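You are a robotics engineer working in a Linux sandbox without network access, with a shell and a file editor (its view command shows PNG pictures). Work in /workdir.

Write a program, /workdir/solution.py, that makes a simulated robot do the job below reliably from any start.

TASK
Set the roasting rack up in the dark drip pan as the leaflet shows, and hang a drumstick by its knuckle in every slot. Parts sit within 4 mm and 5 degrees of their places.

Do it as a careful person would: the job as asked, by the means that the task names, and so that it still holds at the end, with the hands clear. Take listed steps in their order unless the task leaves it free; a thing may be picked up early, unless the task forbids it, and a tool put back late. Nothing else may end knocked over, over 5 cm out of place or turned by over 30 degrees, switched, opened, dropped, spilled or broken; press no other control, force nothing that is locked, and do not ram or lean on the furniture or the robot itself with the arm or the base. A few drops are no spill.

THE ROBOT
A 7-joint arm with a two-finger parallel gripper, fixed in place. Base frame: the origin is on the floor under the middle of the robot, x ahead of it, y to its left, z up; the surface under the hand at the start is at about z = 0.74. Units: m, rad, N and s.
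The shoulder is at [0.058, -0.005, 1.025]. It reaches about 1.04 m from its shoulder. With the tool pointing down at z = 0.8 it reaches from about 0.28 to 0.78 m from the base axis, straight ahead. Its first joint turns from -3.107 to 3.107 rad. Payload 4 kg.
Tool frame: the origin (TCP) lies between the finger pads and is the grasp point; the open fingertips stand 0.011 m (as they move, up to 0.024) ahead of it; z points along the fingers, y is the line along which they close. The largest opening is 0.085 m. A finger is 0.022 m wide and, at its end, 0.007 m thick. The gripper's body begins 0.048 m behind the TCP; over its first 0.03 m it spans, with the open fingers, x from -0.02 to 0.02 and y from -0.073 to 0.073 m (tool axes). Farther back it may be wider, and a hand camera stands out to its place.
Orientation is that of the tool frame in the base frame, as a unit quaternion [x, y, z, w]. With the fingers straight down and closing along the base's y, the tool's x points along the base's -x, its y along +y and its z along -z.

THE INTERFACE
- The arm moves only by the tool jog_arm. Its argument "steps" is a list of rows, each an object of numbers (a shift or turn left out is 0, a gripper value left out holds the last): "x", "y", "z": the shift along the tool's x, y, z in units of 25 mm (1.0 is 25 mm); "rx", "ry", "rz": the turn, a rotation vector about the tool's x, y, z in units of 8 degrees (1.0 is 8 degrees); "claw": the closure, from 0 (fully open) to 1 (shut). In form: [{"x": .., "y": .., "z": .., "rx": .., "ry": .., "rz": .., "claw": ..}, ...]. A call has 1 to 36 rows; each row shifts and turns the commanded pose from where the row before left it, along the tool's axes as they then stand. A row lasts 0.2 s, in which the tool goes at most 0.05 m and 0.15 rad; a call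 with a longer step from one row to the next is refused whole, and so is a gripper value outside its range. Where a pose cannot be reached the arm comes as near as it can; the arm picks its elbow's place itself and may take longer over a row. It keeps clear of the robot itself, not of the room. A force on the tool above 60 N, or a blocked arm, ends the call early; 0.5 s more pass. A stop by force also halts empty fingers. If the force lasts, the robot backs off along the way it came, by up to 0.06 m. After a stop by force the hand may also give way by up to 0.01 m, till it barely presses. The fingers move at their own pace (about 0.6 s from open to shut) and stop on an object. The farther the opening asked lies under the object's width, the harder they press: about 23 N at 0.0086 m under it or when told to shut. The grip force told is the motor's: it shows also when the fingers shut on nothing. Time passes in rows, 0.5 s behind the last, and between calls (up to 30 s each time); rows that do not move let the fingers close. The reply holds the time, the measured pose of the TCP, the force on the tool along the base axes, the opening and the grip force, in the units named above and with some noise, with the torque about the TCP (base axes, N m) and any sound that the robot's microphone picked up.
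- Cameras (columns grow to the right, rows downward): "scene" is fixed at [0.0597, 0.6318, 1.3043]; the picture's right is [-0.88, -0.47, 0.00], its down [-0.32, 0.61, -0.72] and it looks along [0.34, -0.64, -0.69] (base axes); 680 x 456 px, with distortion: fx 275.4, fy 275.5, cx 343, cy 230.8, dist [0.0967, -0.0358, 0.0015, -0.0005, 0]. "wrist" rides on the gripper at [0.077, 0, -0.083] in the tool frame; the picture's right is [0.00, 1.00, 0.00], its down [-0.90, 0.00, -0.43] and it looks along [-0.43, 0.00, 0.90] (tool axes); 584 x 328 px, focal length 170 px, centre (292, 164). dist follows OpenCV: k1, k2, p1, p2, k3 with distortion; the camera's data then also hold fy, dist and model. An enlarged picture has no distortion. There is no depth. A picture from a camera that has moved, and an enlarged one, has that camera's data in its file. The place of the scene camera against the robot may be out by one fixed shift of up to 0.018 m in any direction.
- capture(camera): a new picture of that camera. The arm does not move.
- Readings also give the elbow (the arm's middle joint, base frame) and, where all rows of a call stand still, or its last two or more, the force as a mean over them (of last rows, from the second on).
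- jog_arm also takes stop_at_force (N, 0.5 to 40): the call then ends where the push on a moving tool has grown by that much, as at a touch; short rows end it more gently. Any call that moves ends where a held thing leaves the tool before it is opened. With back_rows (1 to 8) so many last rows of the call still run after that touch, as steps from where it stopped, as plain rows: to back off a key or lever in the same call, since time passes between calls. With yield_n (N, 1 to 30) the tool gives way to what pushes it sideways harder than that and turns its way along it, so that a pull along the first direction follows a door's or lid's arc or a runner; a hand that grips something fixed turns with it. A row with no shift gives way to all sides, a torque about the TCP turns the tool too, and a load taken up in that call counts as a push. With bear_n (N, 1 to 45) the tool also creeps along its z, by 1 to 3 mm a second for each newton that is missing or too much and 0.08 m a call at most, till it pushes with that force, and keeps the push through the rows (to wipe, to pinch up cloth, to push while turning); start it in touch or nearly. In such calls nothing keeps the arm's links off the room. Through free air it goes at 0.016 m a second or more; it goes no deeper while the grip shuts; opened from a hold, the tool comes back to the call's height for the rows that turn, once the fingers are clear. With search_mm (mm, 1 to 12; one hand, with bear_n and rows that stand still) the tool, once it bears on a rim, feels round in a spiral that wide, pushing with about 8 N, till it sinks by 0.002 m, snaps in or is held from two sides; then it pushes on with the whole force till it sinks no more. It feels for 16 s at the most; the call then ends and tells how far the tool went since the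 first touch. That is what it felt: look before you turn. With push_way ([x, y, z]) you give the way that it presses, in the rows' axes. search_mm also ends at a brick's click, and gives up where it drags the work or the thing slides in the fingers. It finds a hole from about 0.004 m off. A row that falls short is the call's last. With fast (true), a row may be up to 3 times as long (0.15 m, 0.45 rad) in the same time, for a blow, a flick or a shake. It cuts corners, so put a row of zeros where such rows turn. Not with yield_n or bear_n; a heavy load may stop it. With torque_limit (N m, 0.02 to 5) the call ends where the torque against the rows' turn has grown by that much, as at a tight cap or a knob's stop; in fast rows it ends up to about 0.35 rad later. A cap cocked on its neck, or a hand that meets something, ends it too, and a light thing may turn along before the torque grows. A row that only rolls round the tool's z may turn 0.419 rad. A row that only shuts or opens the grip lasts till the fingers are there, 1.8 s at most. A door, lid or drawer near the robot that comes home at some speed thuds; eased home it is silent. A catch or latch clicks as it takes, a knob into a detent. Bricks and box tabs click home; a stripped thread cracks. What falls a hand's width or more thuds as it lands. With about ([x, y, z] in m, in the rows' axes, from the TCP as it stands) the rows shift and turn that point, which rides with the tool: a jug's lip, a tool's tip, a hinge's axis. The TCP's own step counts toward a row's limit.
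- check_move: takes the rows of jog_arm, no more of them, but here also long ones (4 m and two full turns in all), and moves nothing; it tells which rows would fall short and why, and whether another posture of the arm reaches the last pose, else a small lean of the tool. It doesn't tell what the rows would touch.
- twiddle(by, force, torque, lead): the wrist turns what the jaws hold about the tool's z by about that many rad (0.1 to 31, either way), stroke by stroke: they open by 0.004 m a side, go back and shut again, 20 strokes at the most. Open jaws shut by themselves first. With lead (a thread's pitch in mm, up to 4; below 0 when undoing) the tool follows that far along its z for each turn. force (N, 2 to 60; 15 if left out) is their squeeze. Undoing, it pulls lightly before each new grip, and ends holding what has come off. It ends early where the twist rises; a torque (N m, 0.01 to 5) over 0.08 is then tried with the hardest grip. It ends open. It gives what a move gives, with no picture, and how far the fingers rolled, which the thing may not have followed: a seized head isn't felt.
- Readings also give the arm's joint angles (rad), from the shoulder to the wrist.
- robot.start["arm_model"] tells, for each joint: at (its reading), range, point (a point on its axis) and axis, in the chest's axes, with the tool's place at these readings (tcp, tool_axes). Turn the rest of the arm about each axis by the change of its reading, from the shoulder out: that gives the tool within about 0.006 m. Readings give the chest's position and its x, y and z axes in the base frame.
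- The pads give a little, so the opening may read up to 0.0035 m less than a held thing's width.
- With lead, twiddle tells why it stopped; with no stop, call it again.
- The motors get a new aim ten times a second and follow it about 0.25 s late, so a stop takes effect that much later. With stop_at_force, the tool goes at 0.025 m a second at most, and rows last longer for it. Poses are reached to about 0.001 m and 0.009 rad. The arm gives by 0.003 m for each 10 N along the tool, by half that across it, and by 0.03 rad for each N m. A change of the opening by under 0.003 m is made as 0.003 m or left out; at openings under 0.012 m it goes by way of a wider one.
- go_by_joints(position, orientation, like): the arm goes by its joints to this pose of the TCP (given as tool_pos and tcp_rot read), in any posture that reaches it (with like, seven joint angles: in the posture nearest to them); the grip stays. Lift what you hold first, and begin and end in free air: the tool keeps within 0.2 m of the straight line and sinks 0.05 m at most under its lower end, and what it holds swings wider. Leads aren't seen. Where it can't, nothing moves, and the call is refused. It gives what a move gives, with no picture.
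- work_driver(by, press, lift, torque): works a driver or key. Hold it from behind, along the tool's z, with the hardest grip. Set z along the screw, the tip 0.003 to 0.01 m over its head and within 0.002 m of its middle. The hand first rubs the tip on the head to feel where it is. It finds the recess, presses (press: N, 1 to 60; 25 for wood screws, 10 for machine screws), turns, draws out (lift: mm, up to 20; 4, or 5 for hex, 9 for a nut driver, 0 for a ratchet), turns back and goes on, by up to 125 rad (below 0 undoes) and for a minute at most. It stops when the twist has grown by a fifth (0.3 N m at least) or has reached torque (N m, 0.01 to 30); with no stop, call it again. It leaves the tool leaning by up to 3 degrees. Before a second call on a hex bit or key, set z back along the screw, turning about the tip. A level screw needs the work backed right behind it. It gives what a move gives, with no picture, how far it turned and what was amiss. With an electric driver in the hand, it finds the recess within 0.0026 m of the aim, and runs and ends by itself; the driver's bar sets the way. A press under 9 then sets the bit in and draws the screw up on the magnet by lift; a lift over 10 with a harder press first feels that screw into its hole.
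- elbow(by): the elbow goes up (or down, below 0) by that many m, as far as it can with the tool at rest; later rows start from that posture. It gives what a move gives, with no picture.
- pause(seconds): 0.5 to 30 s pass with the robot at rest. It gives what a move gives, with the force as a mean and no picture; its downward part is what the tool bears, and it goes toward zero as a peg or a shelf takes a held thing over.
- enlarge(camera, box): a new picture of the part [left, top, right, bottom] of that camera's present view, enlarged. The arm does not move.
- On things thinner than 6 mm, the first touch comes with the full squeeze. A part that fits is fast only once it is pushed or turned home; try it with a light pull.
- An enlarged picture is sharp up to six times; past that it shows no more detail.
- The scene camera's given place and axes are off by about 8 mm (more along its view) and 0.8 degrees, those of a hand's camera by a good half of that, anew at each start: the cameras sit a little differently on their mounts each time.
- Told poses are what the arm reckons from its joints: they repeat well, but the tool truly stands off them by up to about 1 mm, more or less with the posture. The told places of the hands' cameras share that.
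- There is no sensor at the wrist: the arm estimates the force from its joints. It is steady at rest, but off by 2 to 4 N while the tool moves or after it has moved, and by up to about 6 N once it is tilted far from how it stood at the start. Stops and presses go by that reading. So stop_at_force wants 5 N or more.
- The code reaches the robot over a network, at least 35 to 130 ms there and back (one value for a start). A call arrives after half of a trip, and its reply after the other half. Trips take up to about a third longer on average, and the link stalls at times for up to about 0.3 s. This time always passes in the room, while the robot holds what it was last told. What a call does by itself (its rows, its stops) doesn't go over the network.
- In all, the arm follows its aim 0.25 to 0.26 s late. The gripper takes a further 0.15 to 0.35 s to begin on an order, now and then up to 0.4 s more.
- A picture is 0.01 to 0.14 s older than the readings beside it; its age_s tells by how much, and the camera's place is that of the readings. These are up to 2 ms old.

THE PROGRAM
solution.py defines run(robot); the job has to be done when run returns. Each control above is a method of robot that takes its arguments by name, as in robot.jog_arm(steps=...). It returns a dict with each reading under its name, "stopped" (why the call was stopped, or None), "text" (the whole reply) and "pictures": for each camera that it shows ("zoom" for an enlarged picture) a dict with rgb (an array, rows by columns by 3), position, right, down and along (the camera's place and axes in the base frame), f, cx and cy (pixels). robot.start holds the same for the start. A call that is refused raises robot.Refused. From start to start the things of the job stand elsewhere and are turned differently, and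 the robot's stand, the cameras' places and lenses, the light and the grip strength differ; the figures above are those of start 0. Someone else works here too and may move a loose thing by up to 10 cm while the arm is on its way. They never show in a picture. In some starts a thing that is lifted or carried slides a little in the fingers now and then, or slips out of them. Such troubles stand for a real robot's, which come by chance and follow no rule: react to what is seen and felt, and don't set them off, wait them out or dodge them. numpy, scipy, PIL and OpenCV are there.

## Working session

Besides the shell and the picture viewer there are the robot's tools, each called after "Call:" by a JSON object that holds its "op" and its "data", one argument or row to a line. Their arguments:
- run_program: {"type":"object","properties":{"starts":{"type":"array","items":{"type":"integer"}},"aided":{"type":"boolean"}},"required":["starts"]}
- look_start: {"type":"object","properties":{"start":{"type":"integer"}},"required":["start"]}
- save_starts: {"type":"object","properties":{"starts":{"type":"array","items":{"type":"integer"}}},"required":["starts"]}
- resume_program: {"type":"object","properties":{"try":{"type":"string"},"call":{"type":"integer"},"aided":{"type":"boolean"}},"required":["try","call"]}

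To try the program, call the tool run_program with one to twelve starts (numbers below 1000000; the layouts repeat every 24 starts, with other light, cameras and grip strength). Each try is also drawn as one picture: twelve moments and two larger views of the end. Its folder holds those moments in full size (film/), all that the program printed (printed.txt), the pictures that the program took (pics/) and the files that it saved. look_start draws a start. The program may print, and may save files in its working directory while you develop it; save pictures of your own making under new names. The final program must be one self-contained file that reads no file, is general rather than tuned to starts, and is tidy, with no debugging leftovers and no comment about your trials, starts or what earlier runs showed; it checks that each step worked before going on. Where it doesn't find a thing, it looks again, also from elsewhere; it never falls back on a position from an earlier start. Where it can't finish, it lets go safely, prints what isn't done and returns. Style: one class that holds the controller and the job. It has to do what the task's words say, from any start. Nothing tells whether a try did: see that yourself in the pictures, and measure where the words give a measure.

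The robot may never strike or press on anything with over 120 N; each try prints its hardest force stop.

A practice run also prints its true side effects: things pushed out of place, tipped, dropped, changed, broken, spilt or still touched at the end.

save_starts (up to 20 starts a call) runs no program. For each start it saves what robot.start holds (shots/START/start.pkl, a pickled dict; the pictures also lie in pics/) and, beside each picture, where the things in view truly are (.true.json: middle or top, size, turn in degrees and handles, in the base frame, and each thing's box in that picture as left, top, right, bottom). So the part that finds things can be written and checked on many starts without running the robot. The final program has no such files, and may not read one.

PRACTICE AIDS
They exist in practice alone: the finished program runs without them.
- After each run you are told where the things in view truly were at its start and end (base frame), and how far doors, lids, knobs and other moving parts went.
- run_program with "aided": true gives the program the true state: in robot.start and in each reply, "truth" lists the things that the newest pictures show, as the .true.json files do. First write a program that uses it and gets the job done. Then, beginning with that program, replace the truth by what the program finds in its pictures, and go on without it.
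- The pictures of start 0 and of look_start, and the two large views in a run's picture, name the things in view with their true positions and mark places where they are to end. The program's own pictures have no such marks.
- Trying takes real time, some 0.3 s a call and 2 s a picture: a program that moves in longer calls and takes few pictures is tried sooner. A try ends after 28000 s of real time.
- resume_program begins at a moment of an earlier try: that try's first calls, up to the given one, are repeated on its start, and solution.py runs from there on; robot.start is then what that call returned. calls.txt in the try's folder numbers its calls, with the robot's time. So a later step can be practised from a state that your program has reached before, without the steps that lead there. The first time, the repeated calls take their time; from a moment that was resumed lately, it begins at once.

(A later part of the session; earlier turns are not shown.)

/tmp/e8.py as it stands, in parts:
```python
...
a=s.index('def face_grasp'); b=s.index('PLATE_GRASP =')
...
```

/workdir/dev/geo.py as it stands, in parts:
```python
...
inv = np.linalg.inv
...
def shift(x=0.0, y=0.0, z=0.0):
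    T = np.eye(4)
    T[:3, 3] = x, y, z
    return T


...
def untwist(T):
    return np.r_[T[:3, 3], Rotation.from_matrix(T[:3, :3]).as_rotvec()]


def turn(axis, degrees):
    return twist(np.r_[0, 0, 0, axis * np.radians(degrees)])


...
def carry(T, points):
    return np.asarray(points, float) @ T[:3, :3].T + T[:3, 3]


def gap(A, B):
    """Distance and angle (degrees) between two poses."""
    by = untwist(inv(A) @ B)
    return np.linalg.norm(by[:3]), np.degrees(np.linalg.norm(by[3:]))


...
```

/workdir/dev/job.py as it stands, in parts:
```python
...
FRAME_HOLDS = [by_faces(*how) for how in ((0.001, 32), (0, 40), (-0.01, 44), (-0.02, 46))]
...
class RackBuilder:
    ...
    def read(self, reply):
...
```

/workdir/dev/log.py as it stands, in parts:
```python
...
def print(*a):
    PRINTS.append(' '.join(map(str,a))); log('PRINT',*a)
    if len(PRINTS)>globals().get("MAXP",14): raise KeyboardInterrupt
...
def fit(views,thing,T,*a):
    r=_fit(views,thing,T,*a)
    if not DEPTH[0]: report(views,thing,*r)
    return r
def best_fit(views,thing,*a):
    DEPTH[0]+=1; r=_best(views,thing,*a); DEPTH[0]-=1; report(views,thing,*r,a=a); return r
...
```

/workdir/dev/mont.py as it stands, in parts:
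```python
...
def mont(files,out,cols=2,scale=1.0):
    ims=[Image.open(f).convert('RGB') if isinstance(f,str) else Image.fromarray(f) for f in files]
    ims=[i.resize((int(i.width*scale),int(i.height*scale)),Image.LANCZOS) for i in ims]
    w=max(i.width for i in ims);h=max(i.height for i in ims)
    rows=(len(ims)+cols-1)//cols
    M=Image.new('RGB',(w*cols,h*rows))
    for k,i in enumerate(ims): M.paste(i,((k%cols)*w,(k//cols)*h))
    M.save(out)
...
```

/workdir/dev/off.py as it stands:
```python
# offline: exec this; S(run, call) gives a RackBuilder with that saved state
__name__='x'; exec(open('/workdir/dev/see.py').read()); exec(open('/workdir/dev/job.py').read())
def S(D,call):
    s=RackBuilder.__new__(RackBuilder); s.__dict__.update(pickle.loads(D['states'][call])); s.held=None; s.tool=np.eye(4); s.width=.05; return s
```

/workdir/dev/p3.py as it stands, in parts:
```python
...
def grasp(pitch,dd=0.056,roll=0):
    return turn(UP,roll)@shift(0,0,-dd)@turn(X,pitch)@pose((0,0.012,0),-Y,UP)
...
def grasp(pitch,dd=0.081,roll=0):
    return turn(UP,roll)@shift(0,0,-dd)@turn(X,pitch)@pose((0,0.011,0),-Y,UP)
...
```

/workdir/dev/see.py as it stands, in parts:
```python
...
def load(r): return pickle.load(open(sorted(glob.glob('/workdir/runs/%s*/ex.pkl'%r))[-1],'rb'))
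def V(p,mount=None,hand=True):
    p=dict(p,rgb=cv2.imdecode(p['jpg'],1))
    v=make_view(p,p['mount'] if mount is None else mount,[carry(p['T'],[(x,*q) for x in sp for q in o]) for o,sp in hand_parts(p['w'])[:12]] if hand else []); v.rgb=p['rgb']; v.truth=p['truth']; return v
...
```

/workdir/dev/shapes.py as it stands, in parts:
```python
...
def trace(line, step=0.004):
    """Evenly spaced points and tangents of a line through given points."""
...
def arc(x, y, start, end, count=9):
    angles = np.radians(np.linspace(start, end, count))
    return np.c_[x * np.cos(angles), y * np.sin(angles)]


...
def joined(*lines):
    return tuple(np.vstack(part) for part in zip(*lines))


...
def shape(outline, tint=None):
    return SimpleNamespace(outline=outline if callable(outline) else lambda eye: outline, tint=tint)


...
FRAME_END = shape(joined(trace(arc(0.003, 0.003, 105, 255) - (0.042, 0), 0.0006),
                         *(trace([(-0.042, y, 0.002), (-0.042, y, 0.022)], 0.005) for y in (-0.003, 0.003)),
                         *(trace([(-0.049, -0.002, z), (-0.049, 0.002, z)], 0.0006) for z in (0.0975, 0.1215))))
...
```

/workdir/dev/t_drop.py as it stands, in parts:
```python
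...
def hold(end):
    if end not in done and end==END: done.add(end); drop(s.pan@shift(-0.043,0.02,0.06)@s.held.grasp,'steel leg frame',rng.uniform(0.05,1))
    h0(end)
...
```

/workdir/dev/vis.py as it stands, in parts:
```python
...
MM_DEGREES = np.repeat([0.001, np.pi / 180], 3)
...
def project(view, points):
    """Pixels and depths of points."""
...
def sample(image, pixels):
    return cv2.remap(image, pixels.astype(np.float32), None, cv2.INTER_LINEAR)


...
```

Call:
{"op": "run_program", "data": {
  "starts": [81,96,97,100,101,104],
  "aided": true
}}

```text
start 81: the program ran to its end; ended at 243 s after 150 calls; force stops 0; side effects: none; picture: runs/040_start81/film.png
truly, at the start (base frame, m): dark drip pan middle [0.553, 0.233, 0.767], turned -45.0 degrees; steel leg frame middle [0.791, -0.024, 0.824], turned -45.0 degrees; steel leg frame middle [0.848, 0.033, 0.824], turned -45.0 degrees; slotted steel plate middle [0.234, 0.484, 0.764], turned 106.0 degrees; chicken drumstick middle [0.337, 0.293, 0.77], turned 48.0 degrees; chicken drumstick middle [0.393, 0.34, 0.77], turned 45.0 degrees; chicken drumstick middle [0.442, 0.391, 0.77], turned 40.0 degrees; chicken drumstick middle [0.501, 0.445, 0.77], turned 44.0 degrees; chicken drumstick middle [0.613, 0.017, 0.77], turned -140.0 degrees; chicken drumstick middle [0.657, 0.072, 0.77], turned -134.0 degrees; chicken drumstick middle [0.718, 0.122, 0.77], turned -136.0 degrees; chicken drumstick middle [0.768, 0.173, 0.77], turned -131.0 degrees; green cutting board middle [0.553, 0.233, 0.746], turned -45.0 degrees
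truly, at the end (base frame, m): dark drip pan middle [0.552, 0.234, 0.767], turned -45.0 degrees; steel leg frame middle [0.551, 0.227, 0.759], turned -44.0 degrees; steel leg frame middle [0.639, 0.32, 0.822], turned -45.0 degrees; slotted steel plate middle [0.234, 0.484, 0.764], turned 106.0 degrees; chicken drumstick middle [0.337, 0.293, 0.77], turned 48.0 degrees; chicken drumstick middle [0.393, 0.34, 0.77], turned 45.0 degrees; chicken drumstick middle [0.442, 0.391, 0.77], turned 40.0 degrees; chicken drumstick middle [0.501, 0.445, 0.77], turned 44.0 degrees; chicken drumstick middle [0.613, 0.017, 0.77], turned -140.0 degrees; chicken drumstick middle [0.657, 0.072, 0.77], turned -134.0 degrees; chicken drumstick middle [0.718, 0.122, 0.77], turned -136.0 degrees; chicken drumstick middle [0.768, 0.173, 0.77], turned -131.0 degrees; green cutting board middle [0.553, 0.233, 0.746], turned -45.0 degrees; drumstick rack leaflet middle [0.711, 0.543, 0.873], turned -47.0 degrees; frame stand middle [0.82, 0.006, 0.767], turned -45.0 degrees
Traceback (most recent call last):
  File "solution.py", line 1558, in run
    elif 'CODE' in globals(): s.__init__(Proxy(robot)); exec(CODE,dict(globals(),s=s))
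                                                        ~~~~^^^^^^^^^^^^^^^^^^^^^^^^^^
  File "<string>", line 11, in <module>
  File "solution.py", line 818, in travel
    self.swing(joints)
    ~~~~~~~~~~^^^^^^^^
  File "solution.py", line 844, in swing
    stopped = self.read(self.robot.go_by_joints(position=goal[:3, 3].tolist(), like=joints.tolist(),
  File "solution.py", line 1501, in read
    return super().read(reply)
           ~~~~~~~~~~~~^^^^^^^
  File "solution.py", line 719, in read
    raise RuntimeError("it slipped out of the fingers")
RuntimeError: it slipped out of the fingers

start 96: the program ran to its end; ended at 218 s after 127 calls; force stops 0; side effects: none; picture: runs/040_start96/film.png
truly, at the start (base frame, m): dark drip pan middle [0.513, 0.179, 0.767], turned -45.0 degrees; steel leg frame middle [0.751, -0.078, 0.824], turned -45.0 degrees; steel leg frame middle [0.808, -0.022, 0.824], turned -45.0 degrees; slotted steel plate middle [0.221, 0.439, 0.764], turned -60.0 degrees; chicken drumstick middle [0.298, 0.239, 0.77], turned 48.0 degrees; chicken drumstick middle [0.354, 0.287, 0.77], turned 45.0 degrees; chicken drumstick middle [0.403, 0.337, 0.77], turned 40.0 degrees; chicken drumstick middle [0.463, 0.391, 0.77], turned 44.0 degrees; chicken drumstick middle [0.573, -0.037, 0.77], turned -140.0 degrees; chicken drumstick middle [0.617, 0.017, 0.77], turned -134.0 degrees; chicken drumstick middle [0.678, 0.067, 0.77], turned -136.0 degrees; chicken drumstick middle [0.728, 0.118, 0.77], turned -131.0 degrees; frame stand middle [0.78, -0.049, 0.767], turned -45.0 degrees; green cutting board middle [0.513, 0.179, 0.746], turned -45.0 degrees
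truly, at the end (base frame, m): dark drip pan middle [0.512, 0.18, 0.767], turned -45.0 degrees; steel leg frame middle [0.52, 0.195, 0.759], turned -44.0 degrees; steel leg frame middle [0.599, 0.266, 0.822], turned -45.0 degrees; slotted steel plate middle [0.221, 0.439, 0.764], turned -60.0 degrees; chicken drumstick middle [0.298, 0.239, 0.77], turned 48.0 degrees; chicken drumstick middle [0.354, 0.287, 0.77], turned 45.0 degrees; chicken drumstick middle [0.403, 0.337, 0.77], turned 40.0 degrees; chicken drumstick middle [0.463, 0.391, 0.77], turned 44.0 degrees; chicken drumstick middle [0.573, -0.037, 0.77], turned -140.0 degrees; chicken drumstick middle [0.617, 0.017, 0.77], turned -134.0 degrees; chicken drumstick middle [0.678, 0.067, 0.77], turned -136.0 degrees; chicken drumstick middle [0.728, 0.118, 0.77], turned -131.0 degrees; green cutting board middle [0.513, 0.179, 0.746], turned -45.0 degrees; drumstick rack leaflet middle [0.725, 0.387, 0.873], turned -42.0 degrees; frame stand middle [0.781, -0.049, 0.767], turned -45.0 degrees
Traceback (most recent call last):
  File "solution.py", line 1558, in run
    elif 'CODE' in globals(): s.__init__(Proxy(robot)); exec(CODE,dict(globals(),s=s))
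                                                        ~~~~^^^^^^^^^^^^^^^^^^^^^^^^^^
  File "<string>", line 11, in <module>
  File "solution.py", line 818, in travel
    self.swing(joints)
    ~~~~~~~~~~^^^^^^^^
  File "solution.py", line 844, in swing
    stopped = self.read(self.robot.go_by_joints(position=goal[:3, 3].tolist(), like=joints.tolist(),
  File "solution.py", line 1501, in read
    return super().read(reply)
           ~~~~~~~~~~~~^^^^^^^
  File "solution.py", line 719, in read
    raise RuntimeError("it slipped out of the fingers")
RuntimeError: it slipped out of the fingers

start 97: the program ran to its end; ended at 264 s after 156 calls; force stops 0; side effects: none; picture: runs/040_start97/film.png
truly, at the start (base frame, m): dark drip pan middle [0.494, 0.274, 0.767], turned -43.0 degrees; steel leg frame middle [0.742, 0.027, 0.824], turned -43.0 degrees; steel leg frame middle [0.797, 0.085, 0.824], turned -43.0 degrees; slotted steel plate middle [0.208, 0.582, 0.764], turned -106.0 degrees; chicken drumstick middle [0.277, 0.325, 0.77], turned 50.0 degrees; chicken drumstick middle [0.33, 0.375, 0.77], turned 47.0 degrees; chicken drumstick middle [0.378, 0.428, 0.77], turned 43.0 degrees; chicken drumstick middle [0.435, 0.484, 0.77], turned 46.0 degrees; chicken drumstick middle [0.563, 0.06, 0.77], turned -137.0 degrees; chicken drumstick middle [0.605, 0.117, 0.77], turned -131.0 degrees; chicken drumstick middle [0.664, 0.169, 0.77], turned -134.0 degrees; chicken drumstick middle [0.711, 0.222, 0.77], turned -129.0 degrees; green cutting board middle [0.494, 0.274, 0.746], turned -43.0 degrees; frame stand middle [0.771, 0.057, 0.767], turned -43.0 degrees
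truly, at the end (base frame, m): dark drip pan middle [0.494, 0.275, 0.767], turned -43.0 degrees; steel leg frame middle [0.411, 0.185, 0.822], turned -43.0 degrees; steel leg frame middle [0.576, 0.364, 0.822], turned -43.0 degrees; slotted steel plate middle [0.208, 0.582, 0.764], turned -106.0 degrees; chicken drumstick middle [0.277, 0.325, 0.77], turned 50.0 degrees; chicken drumstick middle [0.33, 0.375, 0.77], turned 47.0 degrees; chicken drumstick middle [0.378, 0.428, 0.77], turned 43.0 degrees; chicken drumstick middle [0.435, 0.484, 0.77], turned 46.0 degrees; chicken drumstick middle [0.563, 0.06, 0.77], turned -137.0 degrees; chicken drumstick middle [0.605, 0.117, 0.77], turned -131.0 degrees; chicken drumstick middle [0.664, 0.169, 0.77], turned -134.0 degrees; chicken drumstick middle [0.711, 0.222, 0.77], turned -129.0 degrees; green cutting board middle [0.494, 0.274, 0.746], turned -43.0 degrees
OK

start 100: the program ran to its end; ended at 253 s after 137 calls; force stops 0; side effects: none; picture: runs/040_start100/film.png
truly, at the start (base frame, m): dark drip pan middle [0.561, 0.19, 0.767], turned -46.0 degrees; steel leg frame middle [0.797, -0.068, 0.824], turned -46.0 degrees; steel leg frame middle [0.854, -0.012, 0.824], turned -46.0 degrees; slotted steel plate middle [0.291, 0.526, 0.764], turned 21.0 degrees; chicken drumstick middle [0.346, 0.251, 0.77], turned 47.0 degrees; chicken drumstick middle [0.402, 0.299, 0.77], turned 45.0 degrees; chicken drumstick middle [0.452, 0.349, 0.77], turned 40.0 degrees; chicken drumstick middle [0.511, 0.402, 0.77], turned 43.0 degrees; chicken drumstick middle [0.62, -0.026, 0.77], turned -140.0 degrees; chicken drumstick middle [0.664, 0.028, 0.77], turned -134.0 degrees; chicken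 drumstick middle [0.725, 0.078, 0.77], turned -136.0 degrees; chicken drumstick middle [0.775, 0.128, 0.77], turned -132.0 degrees; green cutting board middle [0.561, 0.19, 0.746], turned -46.0 degrees
truly, at the end (base frame, m): dark drip pan middle [0.561, 0.19, 0.767], turned -46.0 degrees; steel leg frame middle [0.585, 0.248, 0.759], turned 140.0 degrees; steel leg frame middle [0.649, 0.277, 0.823], turned -46.0 degrees; slotted steel plate middle [0.291, 0.526, 0.764], turned 21.0 degrees; chicken drumstick middle [0.346, 0.251, 0.77], turned 47.0 degrees; chicken drumstick middle [0.402, 0.299, 0.77], turned 45.0 degrees; chicken drumstick middle [0.452, 0.349, 0.77], turned 40.0 degrees; chicken drumstick middle [0.511, 0.402, 0.77], turned 43.0 degrees; chicken drumstick middle [0.62, -0.026, 0.77], turned -140.0 degrees; chicken drumstick middle [0.664, 0.028, 0.77], turned -134.0 degrees; chicken drumstick middle [0.725, 0.078, 0.77], turned -136.0 degrees; chicken drumstick middle [0.775, 0.128, 0.77], turned -132.0 degrees; green cutting board middle [0.561, 0.19, 0.746], turned -46.0 degrees; drumstick rack leaflet middle [0.707, 0.45, 0.873], turned -42.0 degrees; frame stand middle [0.827, -0.039, 0.767], turned -46.0 degrees
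Traceback (most recent call last):
  File "solution.py", line 1558, in run
    elif 'CODE' in globals(): s.__init__(Proxy(robot)); exec(CODE,dict(globals(),s=s))
                                                        ~~~~^^^^^^^^^^^^^^^^^^^^^^^^^^
  File "<string>", line 11, in <module>
  File "solution.py", line 818, in travel
    self.swing(joints)
    ~~~~~~~~~~^^^^^^^^
  File "solution.py", line 844, in swing
    stopped = self.read(self.robot.go_by_joints(position=goal[:3, 3].tolist(), like=joints.tolist(),
  File "solution.py", line 1501, in read
    return super().read(reply)
           ~~~~~~~~~~~~^^^^^^^
  File "solution.py", line 719, in read
    raise RuntimeError("it slipped out of the fingers")
RuntimeError: it slipped out of the fingers

near: it slipped out of the fingers

start 101: the program ran to its end; ended at 254 s after 158 calls; force stops 0; side effects: none; picture: runs/040_start101/film.png
truly, at the start (base frame, m): dark drip pan middle [0.523, 0.24, 0.767], turned -46.0 degrees; steel leg frame middle [0.759, -0.019, 0.824], turned -46.0 degrees; steel leg frame middle [0.816, 0.036, 0.824], turned -46.0 degrees; slotted steel plate middle [0.245, 0.497, 0.764], turned -28.0 degrees; chicken drumstick middle [0.309, 0.302, 0.77], turned 47.0 degrees; chicken drumstick middle [0.365, 0.349, 0.77], turned 44.0 degrees; chicken drumstick middle [0.415, 0.399, 0.77], turned 40.0 degrees; chicken drumstick middle [0.474, 0.452, 0.77], turned 43.0 degrees; chicken drumstick middle [0.582, 0.023, 0.77], turned -140.0 degrees; chicken drumstick middle [0.626, 0.077, 0.77], turned -134.0 degrees; chicken drumstick middle [0.687, 0.127, 0.77], turned -136.0 degrees; chicken drumstick middle [0.737, 0.177, 0.77], turned -132.0 degrees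; green cutting board middle [0.523, 0.24, 0.746], turned -46.0 degrees
truly, at the end (base frame, m): dark drip pan middle [0.523, 0.24, 0.767], turned -46.0 degrees; steel leg frame middle [0.435, 0.155, 0.822], turned -46.0 degrees; steel leg frame middle [0.61, 0.325, 0.822], turned -46.0 degrees; slotted steel plate middle [0.245, 0.497, 0.764], turned -28.0 degrees; chicken drumstick middle [0.309, 0.302, 0.77], turned 47.0 degrees; chicken drumstick middle [0.364, 0.349, 0.77], turned 44.0 degrees; chicken drumstick middle [0.415, 0.399, 0.77], turned 40.0 degrees; chicken drumstick middle [0.474, 0.452, 0.77], turned 43.0 degrees; chicken drumstick middle [0.582, 0.023, 0.77], turned -140.0 degrees; chicken drumstick middle [0.626, 0.077, 0.77], turned -134.0 degrees; chicken drumstick middle [0.687, 0.127, 0.77], turned -136.0 degrees; chicken drumstick middle [0.737, 0.177, 0.77], turned -132.0 degrees; green cutting board middle [0.523, 0.24, 0.746], turned -46.0 degrees; frame stand middle [0.789, 0.01, 0.767], turned -46.0 degrees
OK

start 104: the program ran to its end; ended at 255 s after 157 calls; force stops 0; side effects: none; picture: runs/040_start104/film.png
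truly, at the start (base frame, m): dark drip pan middle [0.447, 0.31, 0.767], turned -46.0 degrees; steel leg frame middle [0.682, 0.05, 0.824], turned -46.0 degrees; steel leg frame middle [0.739, 0.106, 0.824], turned -46.0 degrees; slotted steel plate middle [0.205, 0.562, 0.764], turned -46.0 degrees; chicken drumstick middle [0.233, 0.373, 0.77], turned 47.0 degrees; chicken drumstick middle [0.289, 0.42, 0.77], turned 44.0 degrees; chicken drumstick middle [0.34, 0.47, 0.77], turned 39.0 degrees; chicken drumstick middle [0.4, 0.523, 0.77], turned 43.0 degrees; chicken drumstick middle [0.505, 0.093, 0.77], turned -141.0 degrees; chicken drumstick middle [0.55, 0.147, 0.77], turned -135.0 degrees; chicken drumstick middle [0.611, 0.196, 0.77], turned -137.0 degrees; chicken drumstick middle [0.661, 0.247, 0.77], turned -132.0 degrees; green cutting board middle [0.447, 0.31, 0.746], turned -46.0 degrees
truly, at the end (base frame, m): dark drip pan middle [0.447, 0.311, 0.767], turned -46.0 degrees; steel leg frame middle [0.359, 0.227, 0.822], turned -46.0 degrees; steel leg frame middle [0.535, 0.396, 0.822], turned -46.0 degrees; slotted steel plate middle [0.205, 0.562, 0.764], turned -46.0 degrees; chicken drumstick middle [0.233, 0.373, 0.77], turned 47.0 degrees; chicken drumstick middle [0.289, 0.42, 0.77], turned 44.0 degrees; chicken drumstick middle [0.34, 0.47, 0.77], turned 39.0 degrees; chicken drumstick middle [0.4, 0.523, 0.77], turned 43.0 degrees; chicken drumstick middle [0.505, 0.094, 0.77], turned -141.0 degrees; chicken drumstick middle [0.55, 0.147, 0.77], turned -135.0 degrees; chicken drumstick middle [0.611, 0.196, 0.77], turned -137.0 degrees; chicken drumstick middle [0.661, 0.247, 0.77], turned -132.0 degrees; green cutting board middle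 [0.447, 0.31, 0.746], turned -46.0 degrees
OK
```

```bash
cd /workdir && for d in runs/040_*; do echo $d; grep -E "INJECT|err|measure_frame" $d/log.txt | awk '/INJECT/{printf "\n%s", $0} /measure_frame/{printf " s=%s",$5} /err/{printf " %s",$0}' | cut -c1-130; echo; done
```

```text
runs/040_start100
 s=1.00 s=0.81
INJECT drop 20 pitch 0.1 s=1.00   err [ 0.8  0.  -3.3  0.   1.5  0. ]
INJECT drop 9 pitch 4.3 s=0.84   err [ 0.  -0.3 -1.3 -0.   0.8 -0. ]
INJECT drop 24 pitch -8.6 s=0.85   err [ 0.1  0.2  3.  -0.  -0.5 -0. ]
INJECT drop 8 pitch -1.5

runs/040_start101
 s=0.95 s=0.90
INJECT drop 6 pitch 4.8 s=0.90   err [ 0.2  0.3 -0.1 -0.   0.7  0. ]
INJECT drop 30 pitch 10.0 s=0.71   err [-8.7 -0.7 18.2 -0.   2.5  0. ]
INJECT drop 29 pitch 7.5 s=0.94   err [-6.9  0.4 18.9 -0.   5.6  0. ]
INJECT drop 20 pitch 0.1 s=0.90   err [ 1.2  0.4 -1.1 -0.   1.1 -0. ]
INJECT drop 29 pitch 6.3 s=0.93   err [-11.2   0.9  18.5  -0.    6.9   0. ]
INJECT drop 28 pitch 8.8 s=0.88   err [-12.3   0.3  24.4  -0.    4.7   0. ]
INJECT drop 20 pitch 3.7 s=0.97   err [-0.1 -0.1 -0.1 -0.   0.4  0. ]
INJECT drop 15 pitch -1.5 s=0.87   err [ 0.6  0.1  1.3  0.   0.7 -0. ]

runs/040_start104
 s=0.84 s=0.89
INJECT drop 14 pitch 1.7 s=0.81   err [-0.8  0.1  0.8 -0.1  0.2  0. ]
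INJECT drop 29 pitch -7.3 s=0.89   err [ 1.5  0.3  1.2 -0.   0.2 -0. ]
INJECT drop 7 pitch -4.5 s=0.90   err [ 1.   0.1 -2.3 -0.   0.9 -0. ]
INJECT drop 27 pitch -8.2 s=0.87   err [ 0.9  0.6 -0.  -0.   0.7 -0. ]
INJECT drop 2 pitch -1.0 s=0.77   err [ 0.2  0.1 -1.4 -0.   1.7  0. ]
INJECT drop 16 pitch 5.9 s=0.78   err [-4.4  0.4  7.6 -0.   2.8  0. ]
INJECT drop 30 pitch 4.8 s=0.95   err [-10.3   0.3  21.3  -0.    5.3   0. ]
INJECT drop 28 pitch -3.0 s=0.95   err [ 0.7  0.5 -0.5 -0.   0.9 -0. ]

runs/040_start81
 s=0.81 s=0.90
INJECT drop 22 pitch 2.0 s=0.94   err [-0.5 -0.2  1.5  0.  -0.1  0. ]
INJECT drop 22 pitch -1.7 s=0.86   err [ 1.3 -0.5 -1.4  0.   1.1 -0. ]
INJECT drop 16 pitch 3.2 s=0.91   err [-1.8 -0.7  5.3 -0.  -1.6 -0. ]
INJECT drop 26 pitch 8.5 s=0.76   err [-10.2   0.   22.1   0.    3.9  -0. ]
INJECT drop 22 pitch -4.9 s=0.69   err [ 1.4  0.2 -0.1  0.   0.4  0. ]
INJECT drop 11 pitch 1.2 s=0.97   err [ 0.1 -0.6 -0.6  0.   0.8 -0. ]
INJECT drop 19 pitch -5.1 s=0.76   err [ 2.   0.5 -1.4 -0.   0.  -0. ]
INJECT drop 29 pitch -9.7

runs/040_start96
 s=0.90 s=0.93
INJECT drop 23 pitch 1.5 s=0.97   err [-1.7 -0.2  7.5 -0.  -1.   0. ]
INJECT drop 27 pitch -9.4 s=0.87   err [ 7.6 -0.6  8.  -0.  -4.6 -0. ]
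INJECT drop 18 pitch -4.2 s=0.89   err [ 1.2  0.3  0.2  0.   0.8 -0. ]
INJECT drop 29 pitch -9.6 s=0.87   err [ 7.2 -0.5 19.7 -0.  -0.7 -0. ]
INJECT drop 19 pitch -2.0 s=0.90   err [11.7 -0.9  0.1  0.  -5.2  0. ]
INJECT drop 10 pitch -4.5

runs/040_start97
 s=0.97 s=0.87
INJECT drop 29 pitch 0.4 s=0.95   err [ 1.2  0.1  0.1 -0.   0.5 -0. ]
INJECT drop 24 pitch 4.7 s=0.90   err [-13.8   0.4  21.3  -0.    6.2   0. ]
INJECT drop 28 pitch -8.0 s=0.89   err [-6.9  0.6 16.9 -0.   6.   0. ]
INJECT drop 22 pitch 2.8 s=0.96   err [-10.3   0.2  20.3  -0.    5.5   0. ]
INJECT drop 9 pitch -1.4 s=0.94   err [ 1.1  0.6 -1.2 -0.   0.8  0. ]
INJECT drop 29 pitch -0.7 s=0.89   err [ 4.8  0.5 -4.5 -0.  -1.2 -0. ]
INJECT drop 25 pitch 7.2 s=0.92   err [-11.4   0.3  21.3  -0.    5.7   0. ]
INJECT drop 21 pitch 6.5 s=1.00   err [-10.4   0.7  21.6  -0.    6.    0. ]
```

```bash
cd /workdir && cat > dev/fm0.py <<'E'
exec(open('/workdir/dev/off.py').read())
out=[]
for f in sorted(glob.glob('/workdir/runs/*/ex.pkl')):
    try: D=pickle.load(open(f,'rb'))
    except Exception: continue
    if not isinstance(D,dict) or 'pics' not in D: continue
    for k,p in enumerate(D['pics']):
        if isinstance(p,dict) and p.get('who')=='measure_frame' and p.get('truth') and p['w']<.015:
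            ts=[t for t in p['truth'] if t['name']=='steel leg frame']
            if not ts: continue
            t=min(ts,key=lambda t:np.linalg.norm(t['centre']-p['T'][:3,3]))
            lean=np.degrees(np.arccos(-p['T'][2,2])); hold=min(FRAME_HOLDS[:4],key=lambda h:abs(np.degrees(np.arccos(-h.grasp[2,2]))-lean))
            nom=p['T']@inv(hold.grasp)
            c=carry(inv(nom),t['centre'])
            cand=[nom@shift(*c)@turn(Y,s*t['tilt'])@shift(0,0,-.0665) for s in(1,-1)]
            if 'true' in p: true=min(cand,key=lambda T:gap(T,p['true'])[1])
            else: true=min(cand,key=lambda T:abs(carry(inv(nom)@T,(0,0,.11))[0]))
            out.append((f.split('/')[-2],k,p,nom,true))
pickle.dump(out,open('/workdir/dev/fm.pkl','wb')); print(len(out))
ims=[]
for n,k,p,nom,T in [o for o in out if 'true' in o[2]][::4][:9]:
    v=V(p); c=project(v,carry(T,(-.045,0,.08)))[0]; x0=int(np.clip(c[0]-40,0,490))
    im=cv2.resize(v.rgb,None,fx=2.5,fy=2.5,interpolation=cv2.INTER_CUBIC)
    for q in (project(v,carry(T,[(-.042,-.006,0),(-.049,-.006,.097),(-.049,-.006,.122),(-.033,-.006,.122),(-.03,-.006,.133),(.027,-.006,.122),(.03,-.006,.133)]))[0]+.5)*2.5: cv2.circle(im,tuple(np.int32(q).tolist()),2,(255,0,0),-1)
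    ims.append(im[:,int(x0*2.5):int(x0*2.5)+200])
mont(ims,'/workdir/m1.png',9,1)
E
python dev/fm0.py
```

```text
157
```

View /workdir/m1.png

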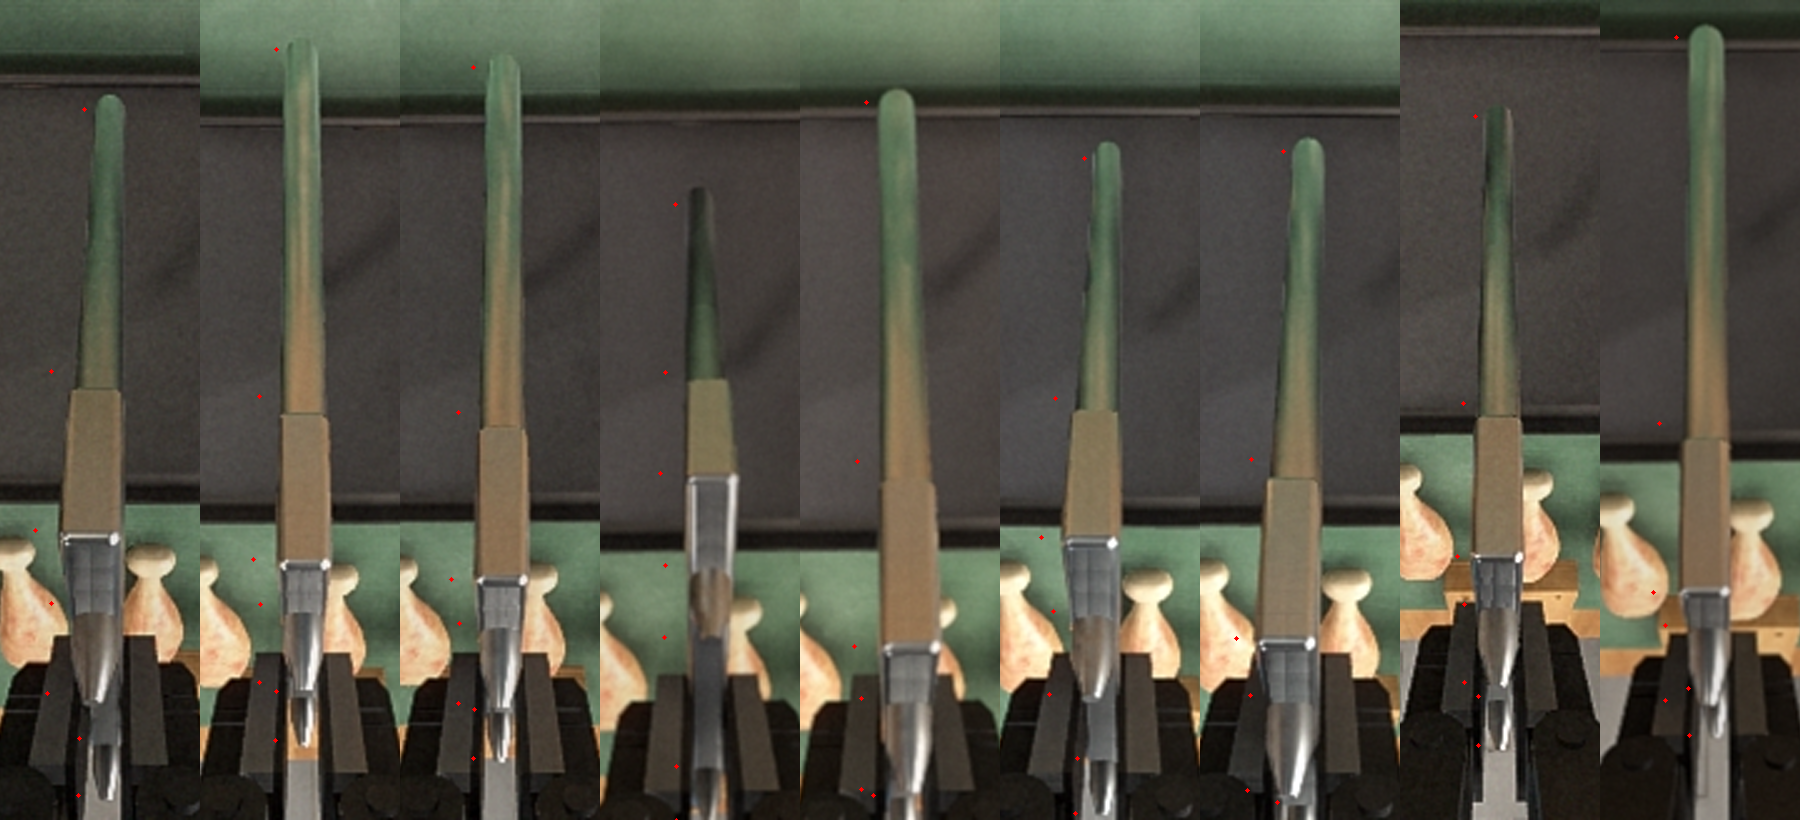

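```bash
cd /workdir && cat > dev/fm2.py <<'E'
exec(open('/workdir/dev/off.py').read())
A=pickle.load(open('/workdir/dev/fm.pkl','rb'))
vs=[(V(p,hand=False),T,'true' in p) for n,k,p,nom,T in A]
def strength(x,z,ys=(-.0015,0,.0015)):
    r=[]
    for v,T,_ in vs:
        px=project(v,carry(T,[(x,y,z) for y in ys]))[0]
        if px[:,1].max()>322: continue
        d=sample(v.image,(px+(0,1))[None])-sample(v.image,(px-(0,1))[None])
        r.append(min(np.linalg.norm(d[0],axis=1).mean(),40))
    return np.mean(r) if len(r)>20 else 0
for name,x0,z0 in(('foot',-.045,0),('low',-.049,.1),('top',-.049,.122),('pinbase',-.033,.122),('pintip',-.03,.133)):
    xs=x0+np.arange(-6,7,1)*.001; zs=z0+np.arange(-6,6.1,.5)*.001
    M=np.array([[strength(x,z) for z in zs] for x in xs])
    print(name,' '.join('%.0f:%.1f(%.0f)'%(x*1000,zs[m.argmax()]*1000,m.max()) for x,m in zip(xs,M)))
E
python dev/fm2.py
```

```text
foot -51:-5.5(8) -50:-5.0(6) -49:6.0(5) -48:6.0(14) -47:5.5(23) -46:3.5(23) -45:1.5(23) -44:-1.0(23) -43:-3.0(23) -42:-5.5(22) -41:-6.0(17) -40:-6.0(8) -39:-6.0(4)
low -55:104.0(10) -54:103.0(10) -53:102.0(11) -52:101.5(12) -51:101.0(12) -50:100.5(13) -49:99.5(14) -48:98.5(14) -47:98.0(13) -46:97.0(12) -45:96.5(11) -44:95.5(11) -43:95.0(11)
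top -55:124.5(23) -54:124.0(23) -53:123.5(24) -52:123.5(25) -51:123.0(26) -50:122.5(27) -49:122.0(29) -48:122.0(29) -47:121.5(28) -46:121.0(27) -45:120.5(25) -44:120.0(24) -43:120.0(22)
pinbase -39:118.5(21) -38:118.0(21) -37:118.0(21) -36:117.5(20) -35:117.0(20) -34:117.0(20) -33:116.5(20) -32:116.0(19) -31:116.0(19) -30:116.0(19) -29:116.0(17) -28:116.0(14) -27:121.0(14)
pintip -36:135.0(20) -35:134.5(20) -34:134.5(22) -33:134.0(23) -32:134.0(25) -31:133.5(26) -30:133.0(25) -29:133.0(25) -28:132.5(23) -27:132.0(22) -26:131.5(21) -25:131.0(20) -24:130.5(20)
```

```bash
cd /workdir && cat > dev/fm3.py <<'E'
exec(open('/workdir/dev/off.py').read())
import time
A=pickle.load(open('/workdir/dev/fm.pkl','rb'))
A=[a for i,a in enumerate(A) if 'true' in a[2] or gap(a[3],a[4])[0]>.003 or i%5==0]
def cross(x,z,h=.002,step=.0006): return trace([(x,-h,z),(x,h,z)],step)
def sides(pts,step): return [trace([(x,s*y,z) for x,y,z in pts],step) for s in(-1,1)]
foot=trace(arc(0.003,0.003,105,255)-(0.042,0),0.0006)
M={}
base=[foot,*sides([(-.042,.003,.002),(-.042,.003,.022)],.005),cross(-.0485,.099),cross(-.0485,.122)]
M['a']=shape(joined(*base,cross(-.033,.122,.0015),cross(-.031,.1335,.001,.0004)))
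M['b']=shape(joined(*base,cross(-.033,.122,.0015),cross(-.031,.1335,.001,.0004),*sides([(-.0485,.0035,.1),(-.0485,.0035,.122),(-.036,.0035,.122)],.003)))
M['c']=shape(joined(*base,cross(-.033,.122,.0015),cross(-.031,.1335,.001,.0004),*sides([(-.0485,.0035,.1),(-.0485,.0035,.122),(-.036,.0035,.122)],.003),*sides([(-.042,.003,.022),(-.042,.003,.085)],.008)))
for key in sys.argv[1:]:
    m=M[key]; bad=0; E=[]; t=time.time()
    for n,k,p,frame,T in A:
        v=V(p,hand=False)
        slid=[frame@shift(0,0,.11-drop)@turn(Y,pitch)@shift(0,0,-.11) for drop in np.arange(0,.037,.003) for pitch in np.arange(-12,12.1,2) if abs(pitch)<=6+drop*250]
        F,s=best_fit([v],m,slid,(2,.5,1.5,.2,1,0),(.003,.002,.001,.0007))
        e=untwist(inv(T)@F)/MM_DEGREES; E.append(e)
        if abs(e[0])>3 or abs(e[2])>4: bad+=1; print('  ',n,k,e.round(1),'%.2f'%s,'true %.2f'%fit([v],m,T,(1,.5,1,.2,.5,0),(.002,.001,.0007))[1])
    E=np.array(E); print(key,'bad',bad,'of',len(A),np.median(E,0),np.median(np.abs(E-np.median(E,0)),0)*1.5,'%.0fs'%(time.time()-t),flush=True)
E
(python dev/fm3.py a > /tmp/a.txt &  python dev/fm3.py b > /tmp/b.txt; wait); cat /tmp/a.txt /tmp/b.txt
```

```text
   025_start25 31 [ 5.2 -0.2 -1.6 -0.  -2.8 -0. ] 0.85 true 0.29
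   040_start101 20 [ 7.7  0.6  5.9  0.  -5.3  0. ] 0.69 true 0.61
   040_start101 21 [ 5.8 -0.6  3.3  0.  -3.4  0. ] 0.88 true 0.88
   040_start104 22 [-6.   0.5 12.3 -0.   6.3  0. ] 0.80 true 0.77
   040_start104 23 [10.  -0.5  4.   0.  -4.4  0. ] 0.70 true 0.64
   040_start104 24 [-2.8 -0.1  5.5 -0.   3.   0. ] 0.73 true 0.63
   040_start81 22 [ 7.3 -0.5  1.6  0.  -2.7  0. ] 0.73 true 0.75
   040_start96 20 [-9.7  0.4 25.6 -0.   7.6  0. ] 0.84 true 0.75
   040_start97 21 [-8.1  0.1 22.1 -0.   4.   0. ] 0.86 true 0.68
a bad 9 of 74 [ 0.34 -0.07  1.2  -0.01 -0.51  0.  ] [0.9  0.52 1.   0.02 0.66 0.  ] 24s
   025_start25 31 [-3.9  0.7 -4.1 -0.   1.5  0. ] 0.68 true 0.40
   039_start81 18 [ 9.7 -2.2  3.2  0.  -4.3  0. ] 0.62 true 0.41
   040_start101 21 [ 3.9 -0.4  2.  -0.1 -2.1 -0. ] 0.79 true 0.68
   040_start104 21 [ 2.7  0.2 -4.2 -0.3  0.4 -0. ] 0.80 true 0.78
   040_start104 22 [ 1.8  0.6 -5.1  0.1  0.8  0. ] 0.80 true 0.71
   040_start81 22 [ 8.5 -0.6  2.2  0.3 -3.5  0. ] 0.69 true 0.67
   040_start81 25 [-3.5 -0.9  9.8  0.2  1.6 -0. ] 0.67 true 0.65
   040_start96 22 [-5.8  0.4 12.5 -0.   6.5  0. ] 0.64 true 0.62
   040_start97 21 [-7.9  0.  22.1  0.   3.9 -0. ] 0.72 true 0.68
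   040_start97 25 [-0.1 -0.2 -6.7 -0.1  2.8  0. ] 0.67 true 0.67
b bad 10 of 74 [ 0.47 -0.02  0.48  0.03 -0.3   0.  ] [1.02 0.49 1.02 0.15 0.69 0.  ] 26s
```

```bash
cd /workdir && cat > dev/fm3.py <<'E'
exec(open('/workdir/dev/off.py').read())
import time
A=pickle.load(open('/workdir/dev/fm.pkl','rb'))
A=[a for i,a in enumerate(A) if carry(inv(a[4])@a[3],(0,0,.11))[2]<.119]
def cross(x,z,h=.002,step=.0006): return trace([(x,-h,z),(x,h,z)],step)
def sides(pts,step): return [trace([(x,s*y,z) for x,y,z in pts],step) for s in(-1,1)]
foot=trace(arc(0.003,0.003,105,255)-(0.042,0),0.0006)
M={'old':FRAME_END}
base=[foot,*sides([(-.042,.003,.002),(-.042,.003,.022)],.005),cross(-.0485,.099),cross(-.0485,.122)]
M['o']=shape(joined(*base))
M['a']=shape(joined(*base,cross(-.033,.122,.0015)))
for key in sys.argv[1:]:
    m=M[key]; bad=0; E=[]; t=time.time(); Ss=[]
    for n,k,p,frame,T in A:
        v=V(p,hand=False)
        slid=[frame@shift(x,0,.11-drop)@turn(Y,pitch)@shift(0,0,-.11) for x in (0,-.004,.004) for drop in (0,.004) for pitch in range(-6,7,2)]
        F,s=best_fit([v],m,slid,(2,.5,1,.2,1,0),(.003,.002,.001,.0007))
        e=untwist(inv(T)@F)/MM_DEGREES; E.append(e); Ss.append(s)
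        if abs(e[0])>2.8 or abs(e[2])>4: bad+=1; print('  ',n,k,e.round(1),'%.2f'%s,'true %.2f'%fit([v],m,T,(1,.5,1,.2,.5,0),(.002,.001,.0007))[1])
    E=np.array(E); print(key,'bad',bad,'of',len(A),np.median(E,0),np.median(np.abs(E-np.median(E,0)),0)*1.5,np.percentile(Ss,[0,5,50]),'%.0fs'%(time.time()-t),flush=True)
E
(python dev/fm3.py old o > /tmp/a.txt &  python dev/fm3.py a > /tmp/b.txt; wait); cat /tmp/a.txt /tmp/b.txt
```

```text
   018_start7 15 [ 3.  -0.3 -3.3 -0.   2.4  0. ] 0.79 true 0.55
   022_start5 14 [ 1.1  0.  -4.1 -0.   2.5  0. ] 0.94 true 0.74
   025_start25 31 [ 4.9 -0.2 -1.7 -0.  -1.8 -0. ] 0.84 true 0.32
   039_start80 11 [ 3.2  0.1 -1.  -0.   1.   0. ] 0.96 true 0.32
   040_start104 21 [-1.  -0.   7.7 -0.  -1.7 -0. ] 0.78 true 0.90
   040_start97 16 [ 3.   0.3 -4.8 -0.   1.6 -0. ] 0.93 true 0.90
   040_start97 23 [-0.5  0.1  4.2 -0.  -1.1 -0. ] 0.84 true 0.93
old bad 7 of 117 [ 0.59 -0.07 -1.11 -0.02  1.16  0.  ] [0.79 0.53 1.15 0.02 0.67 0.  ] [0.74 0.8  0.9 ] 11s
   022_start0 10 [ 1.7  0.3 -4.1 -0.   1.7  0. ] 0.94 true 0.74
   025_start25 31 [ 4.4 -0.1  0.5 -0.  -3.5 -0. ] 0.85 true 0.32
   039_start80 11 [ 2.9  0.1  0.9 -0.  -0.6  0. ] 0.92 true 0.54
   040_start97 16 [ 3.2  0.3 -4.8 -0.   1.1  0. ] 0.93 true 0.77
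o bad 4 of 117 [ 0.55 -0.08 -0.13 -0.02  0.02  0.  ] [0.87 0.52 1.49 0.02 0.81 0.  ] [0.73 0.79 0.91] 11s
   021_start1 15 [ 0.9  1.3 -6.7 -0.   3.2  0. ] 0.72 true 0.64
   025_start25 31 [ 5.2  0.  -1.2 -0.  -3.  -0. ] 0.84 true 0.29
   026_start26 11 [ 2.7  0.5 -7.  -0.   2.2  0. ] 0.78 true 0.75
   029_start49 11 [ 2.9  1.  -1.1 -0.  -3.4 -0. ] 0.67 true 0.71
   040_start101 19 [-3.1  0.7 -0.2 -0.   0.5 -0. ] 0.75 true 0.83
   040_start104 23 [10.  -0.5  3.9  0.  -4.4  0. ] 0.70 true 0.64
a bad 6 of 117 [ 0.27 -0.08  1.23 -0.02 -0.69 -0.  ] [0.82 0.51 0.77 0.02 0.46 0.  ] [0.67 0.75 0.88] 12s
```

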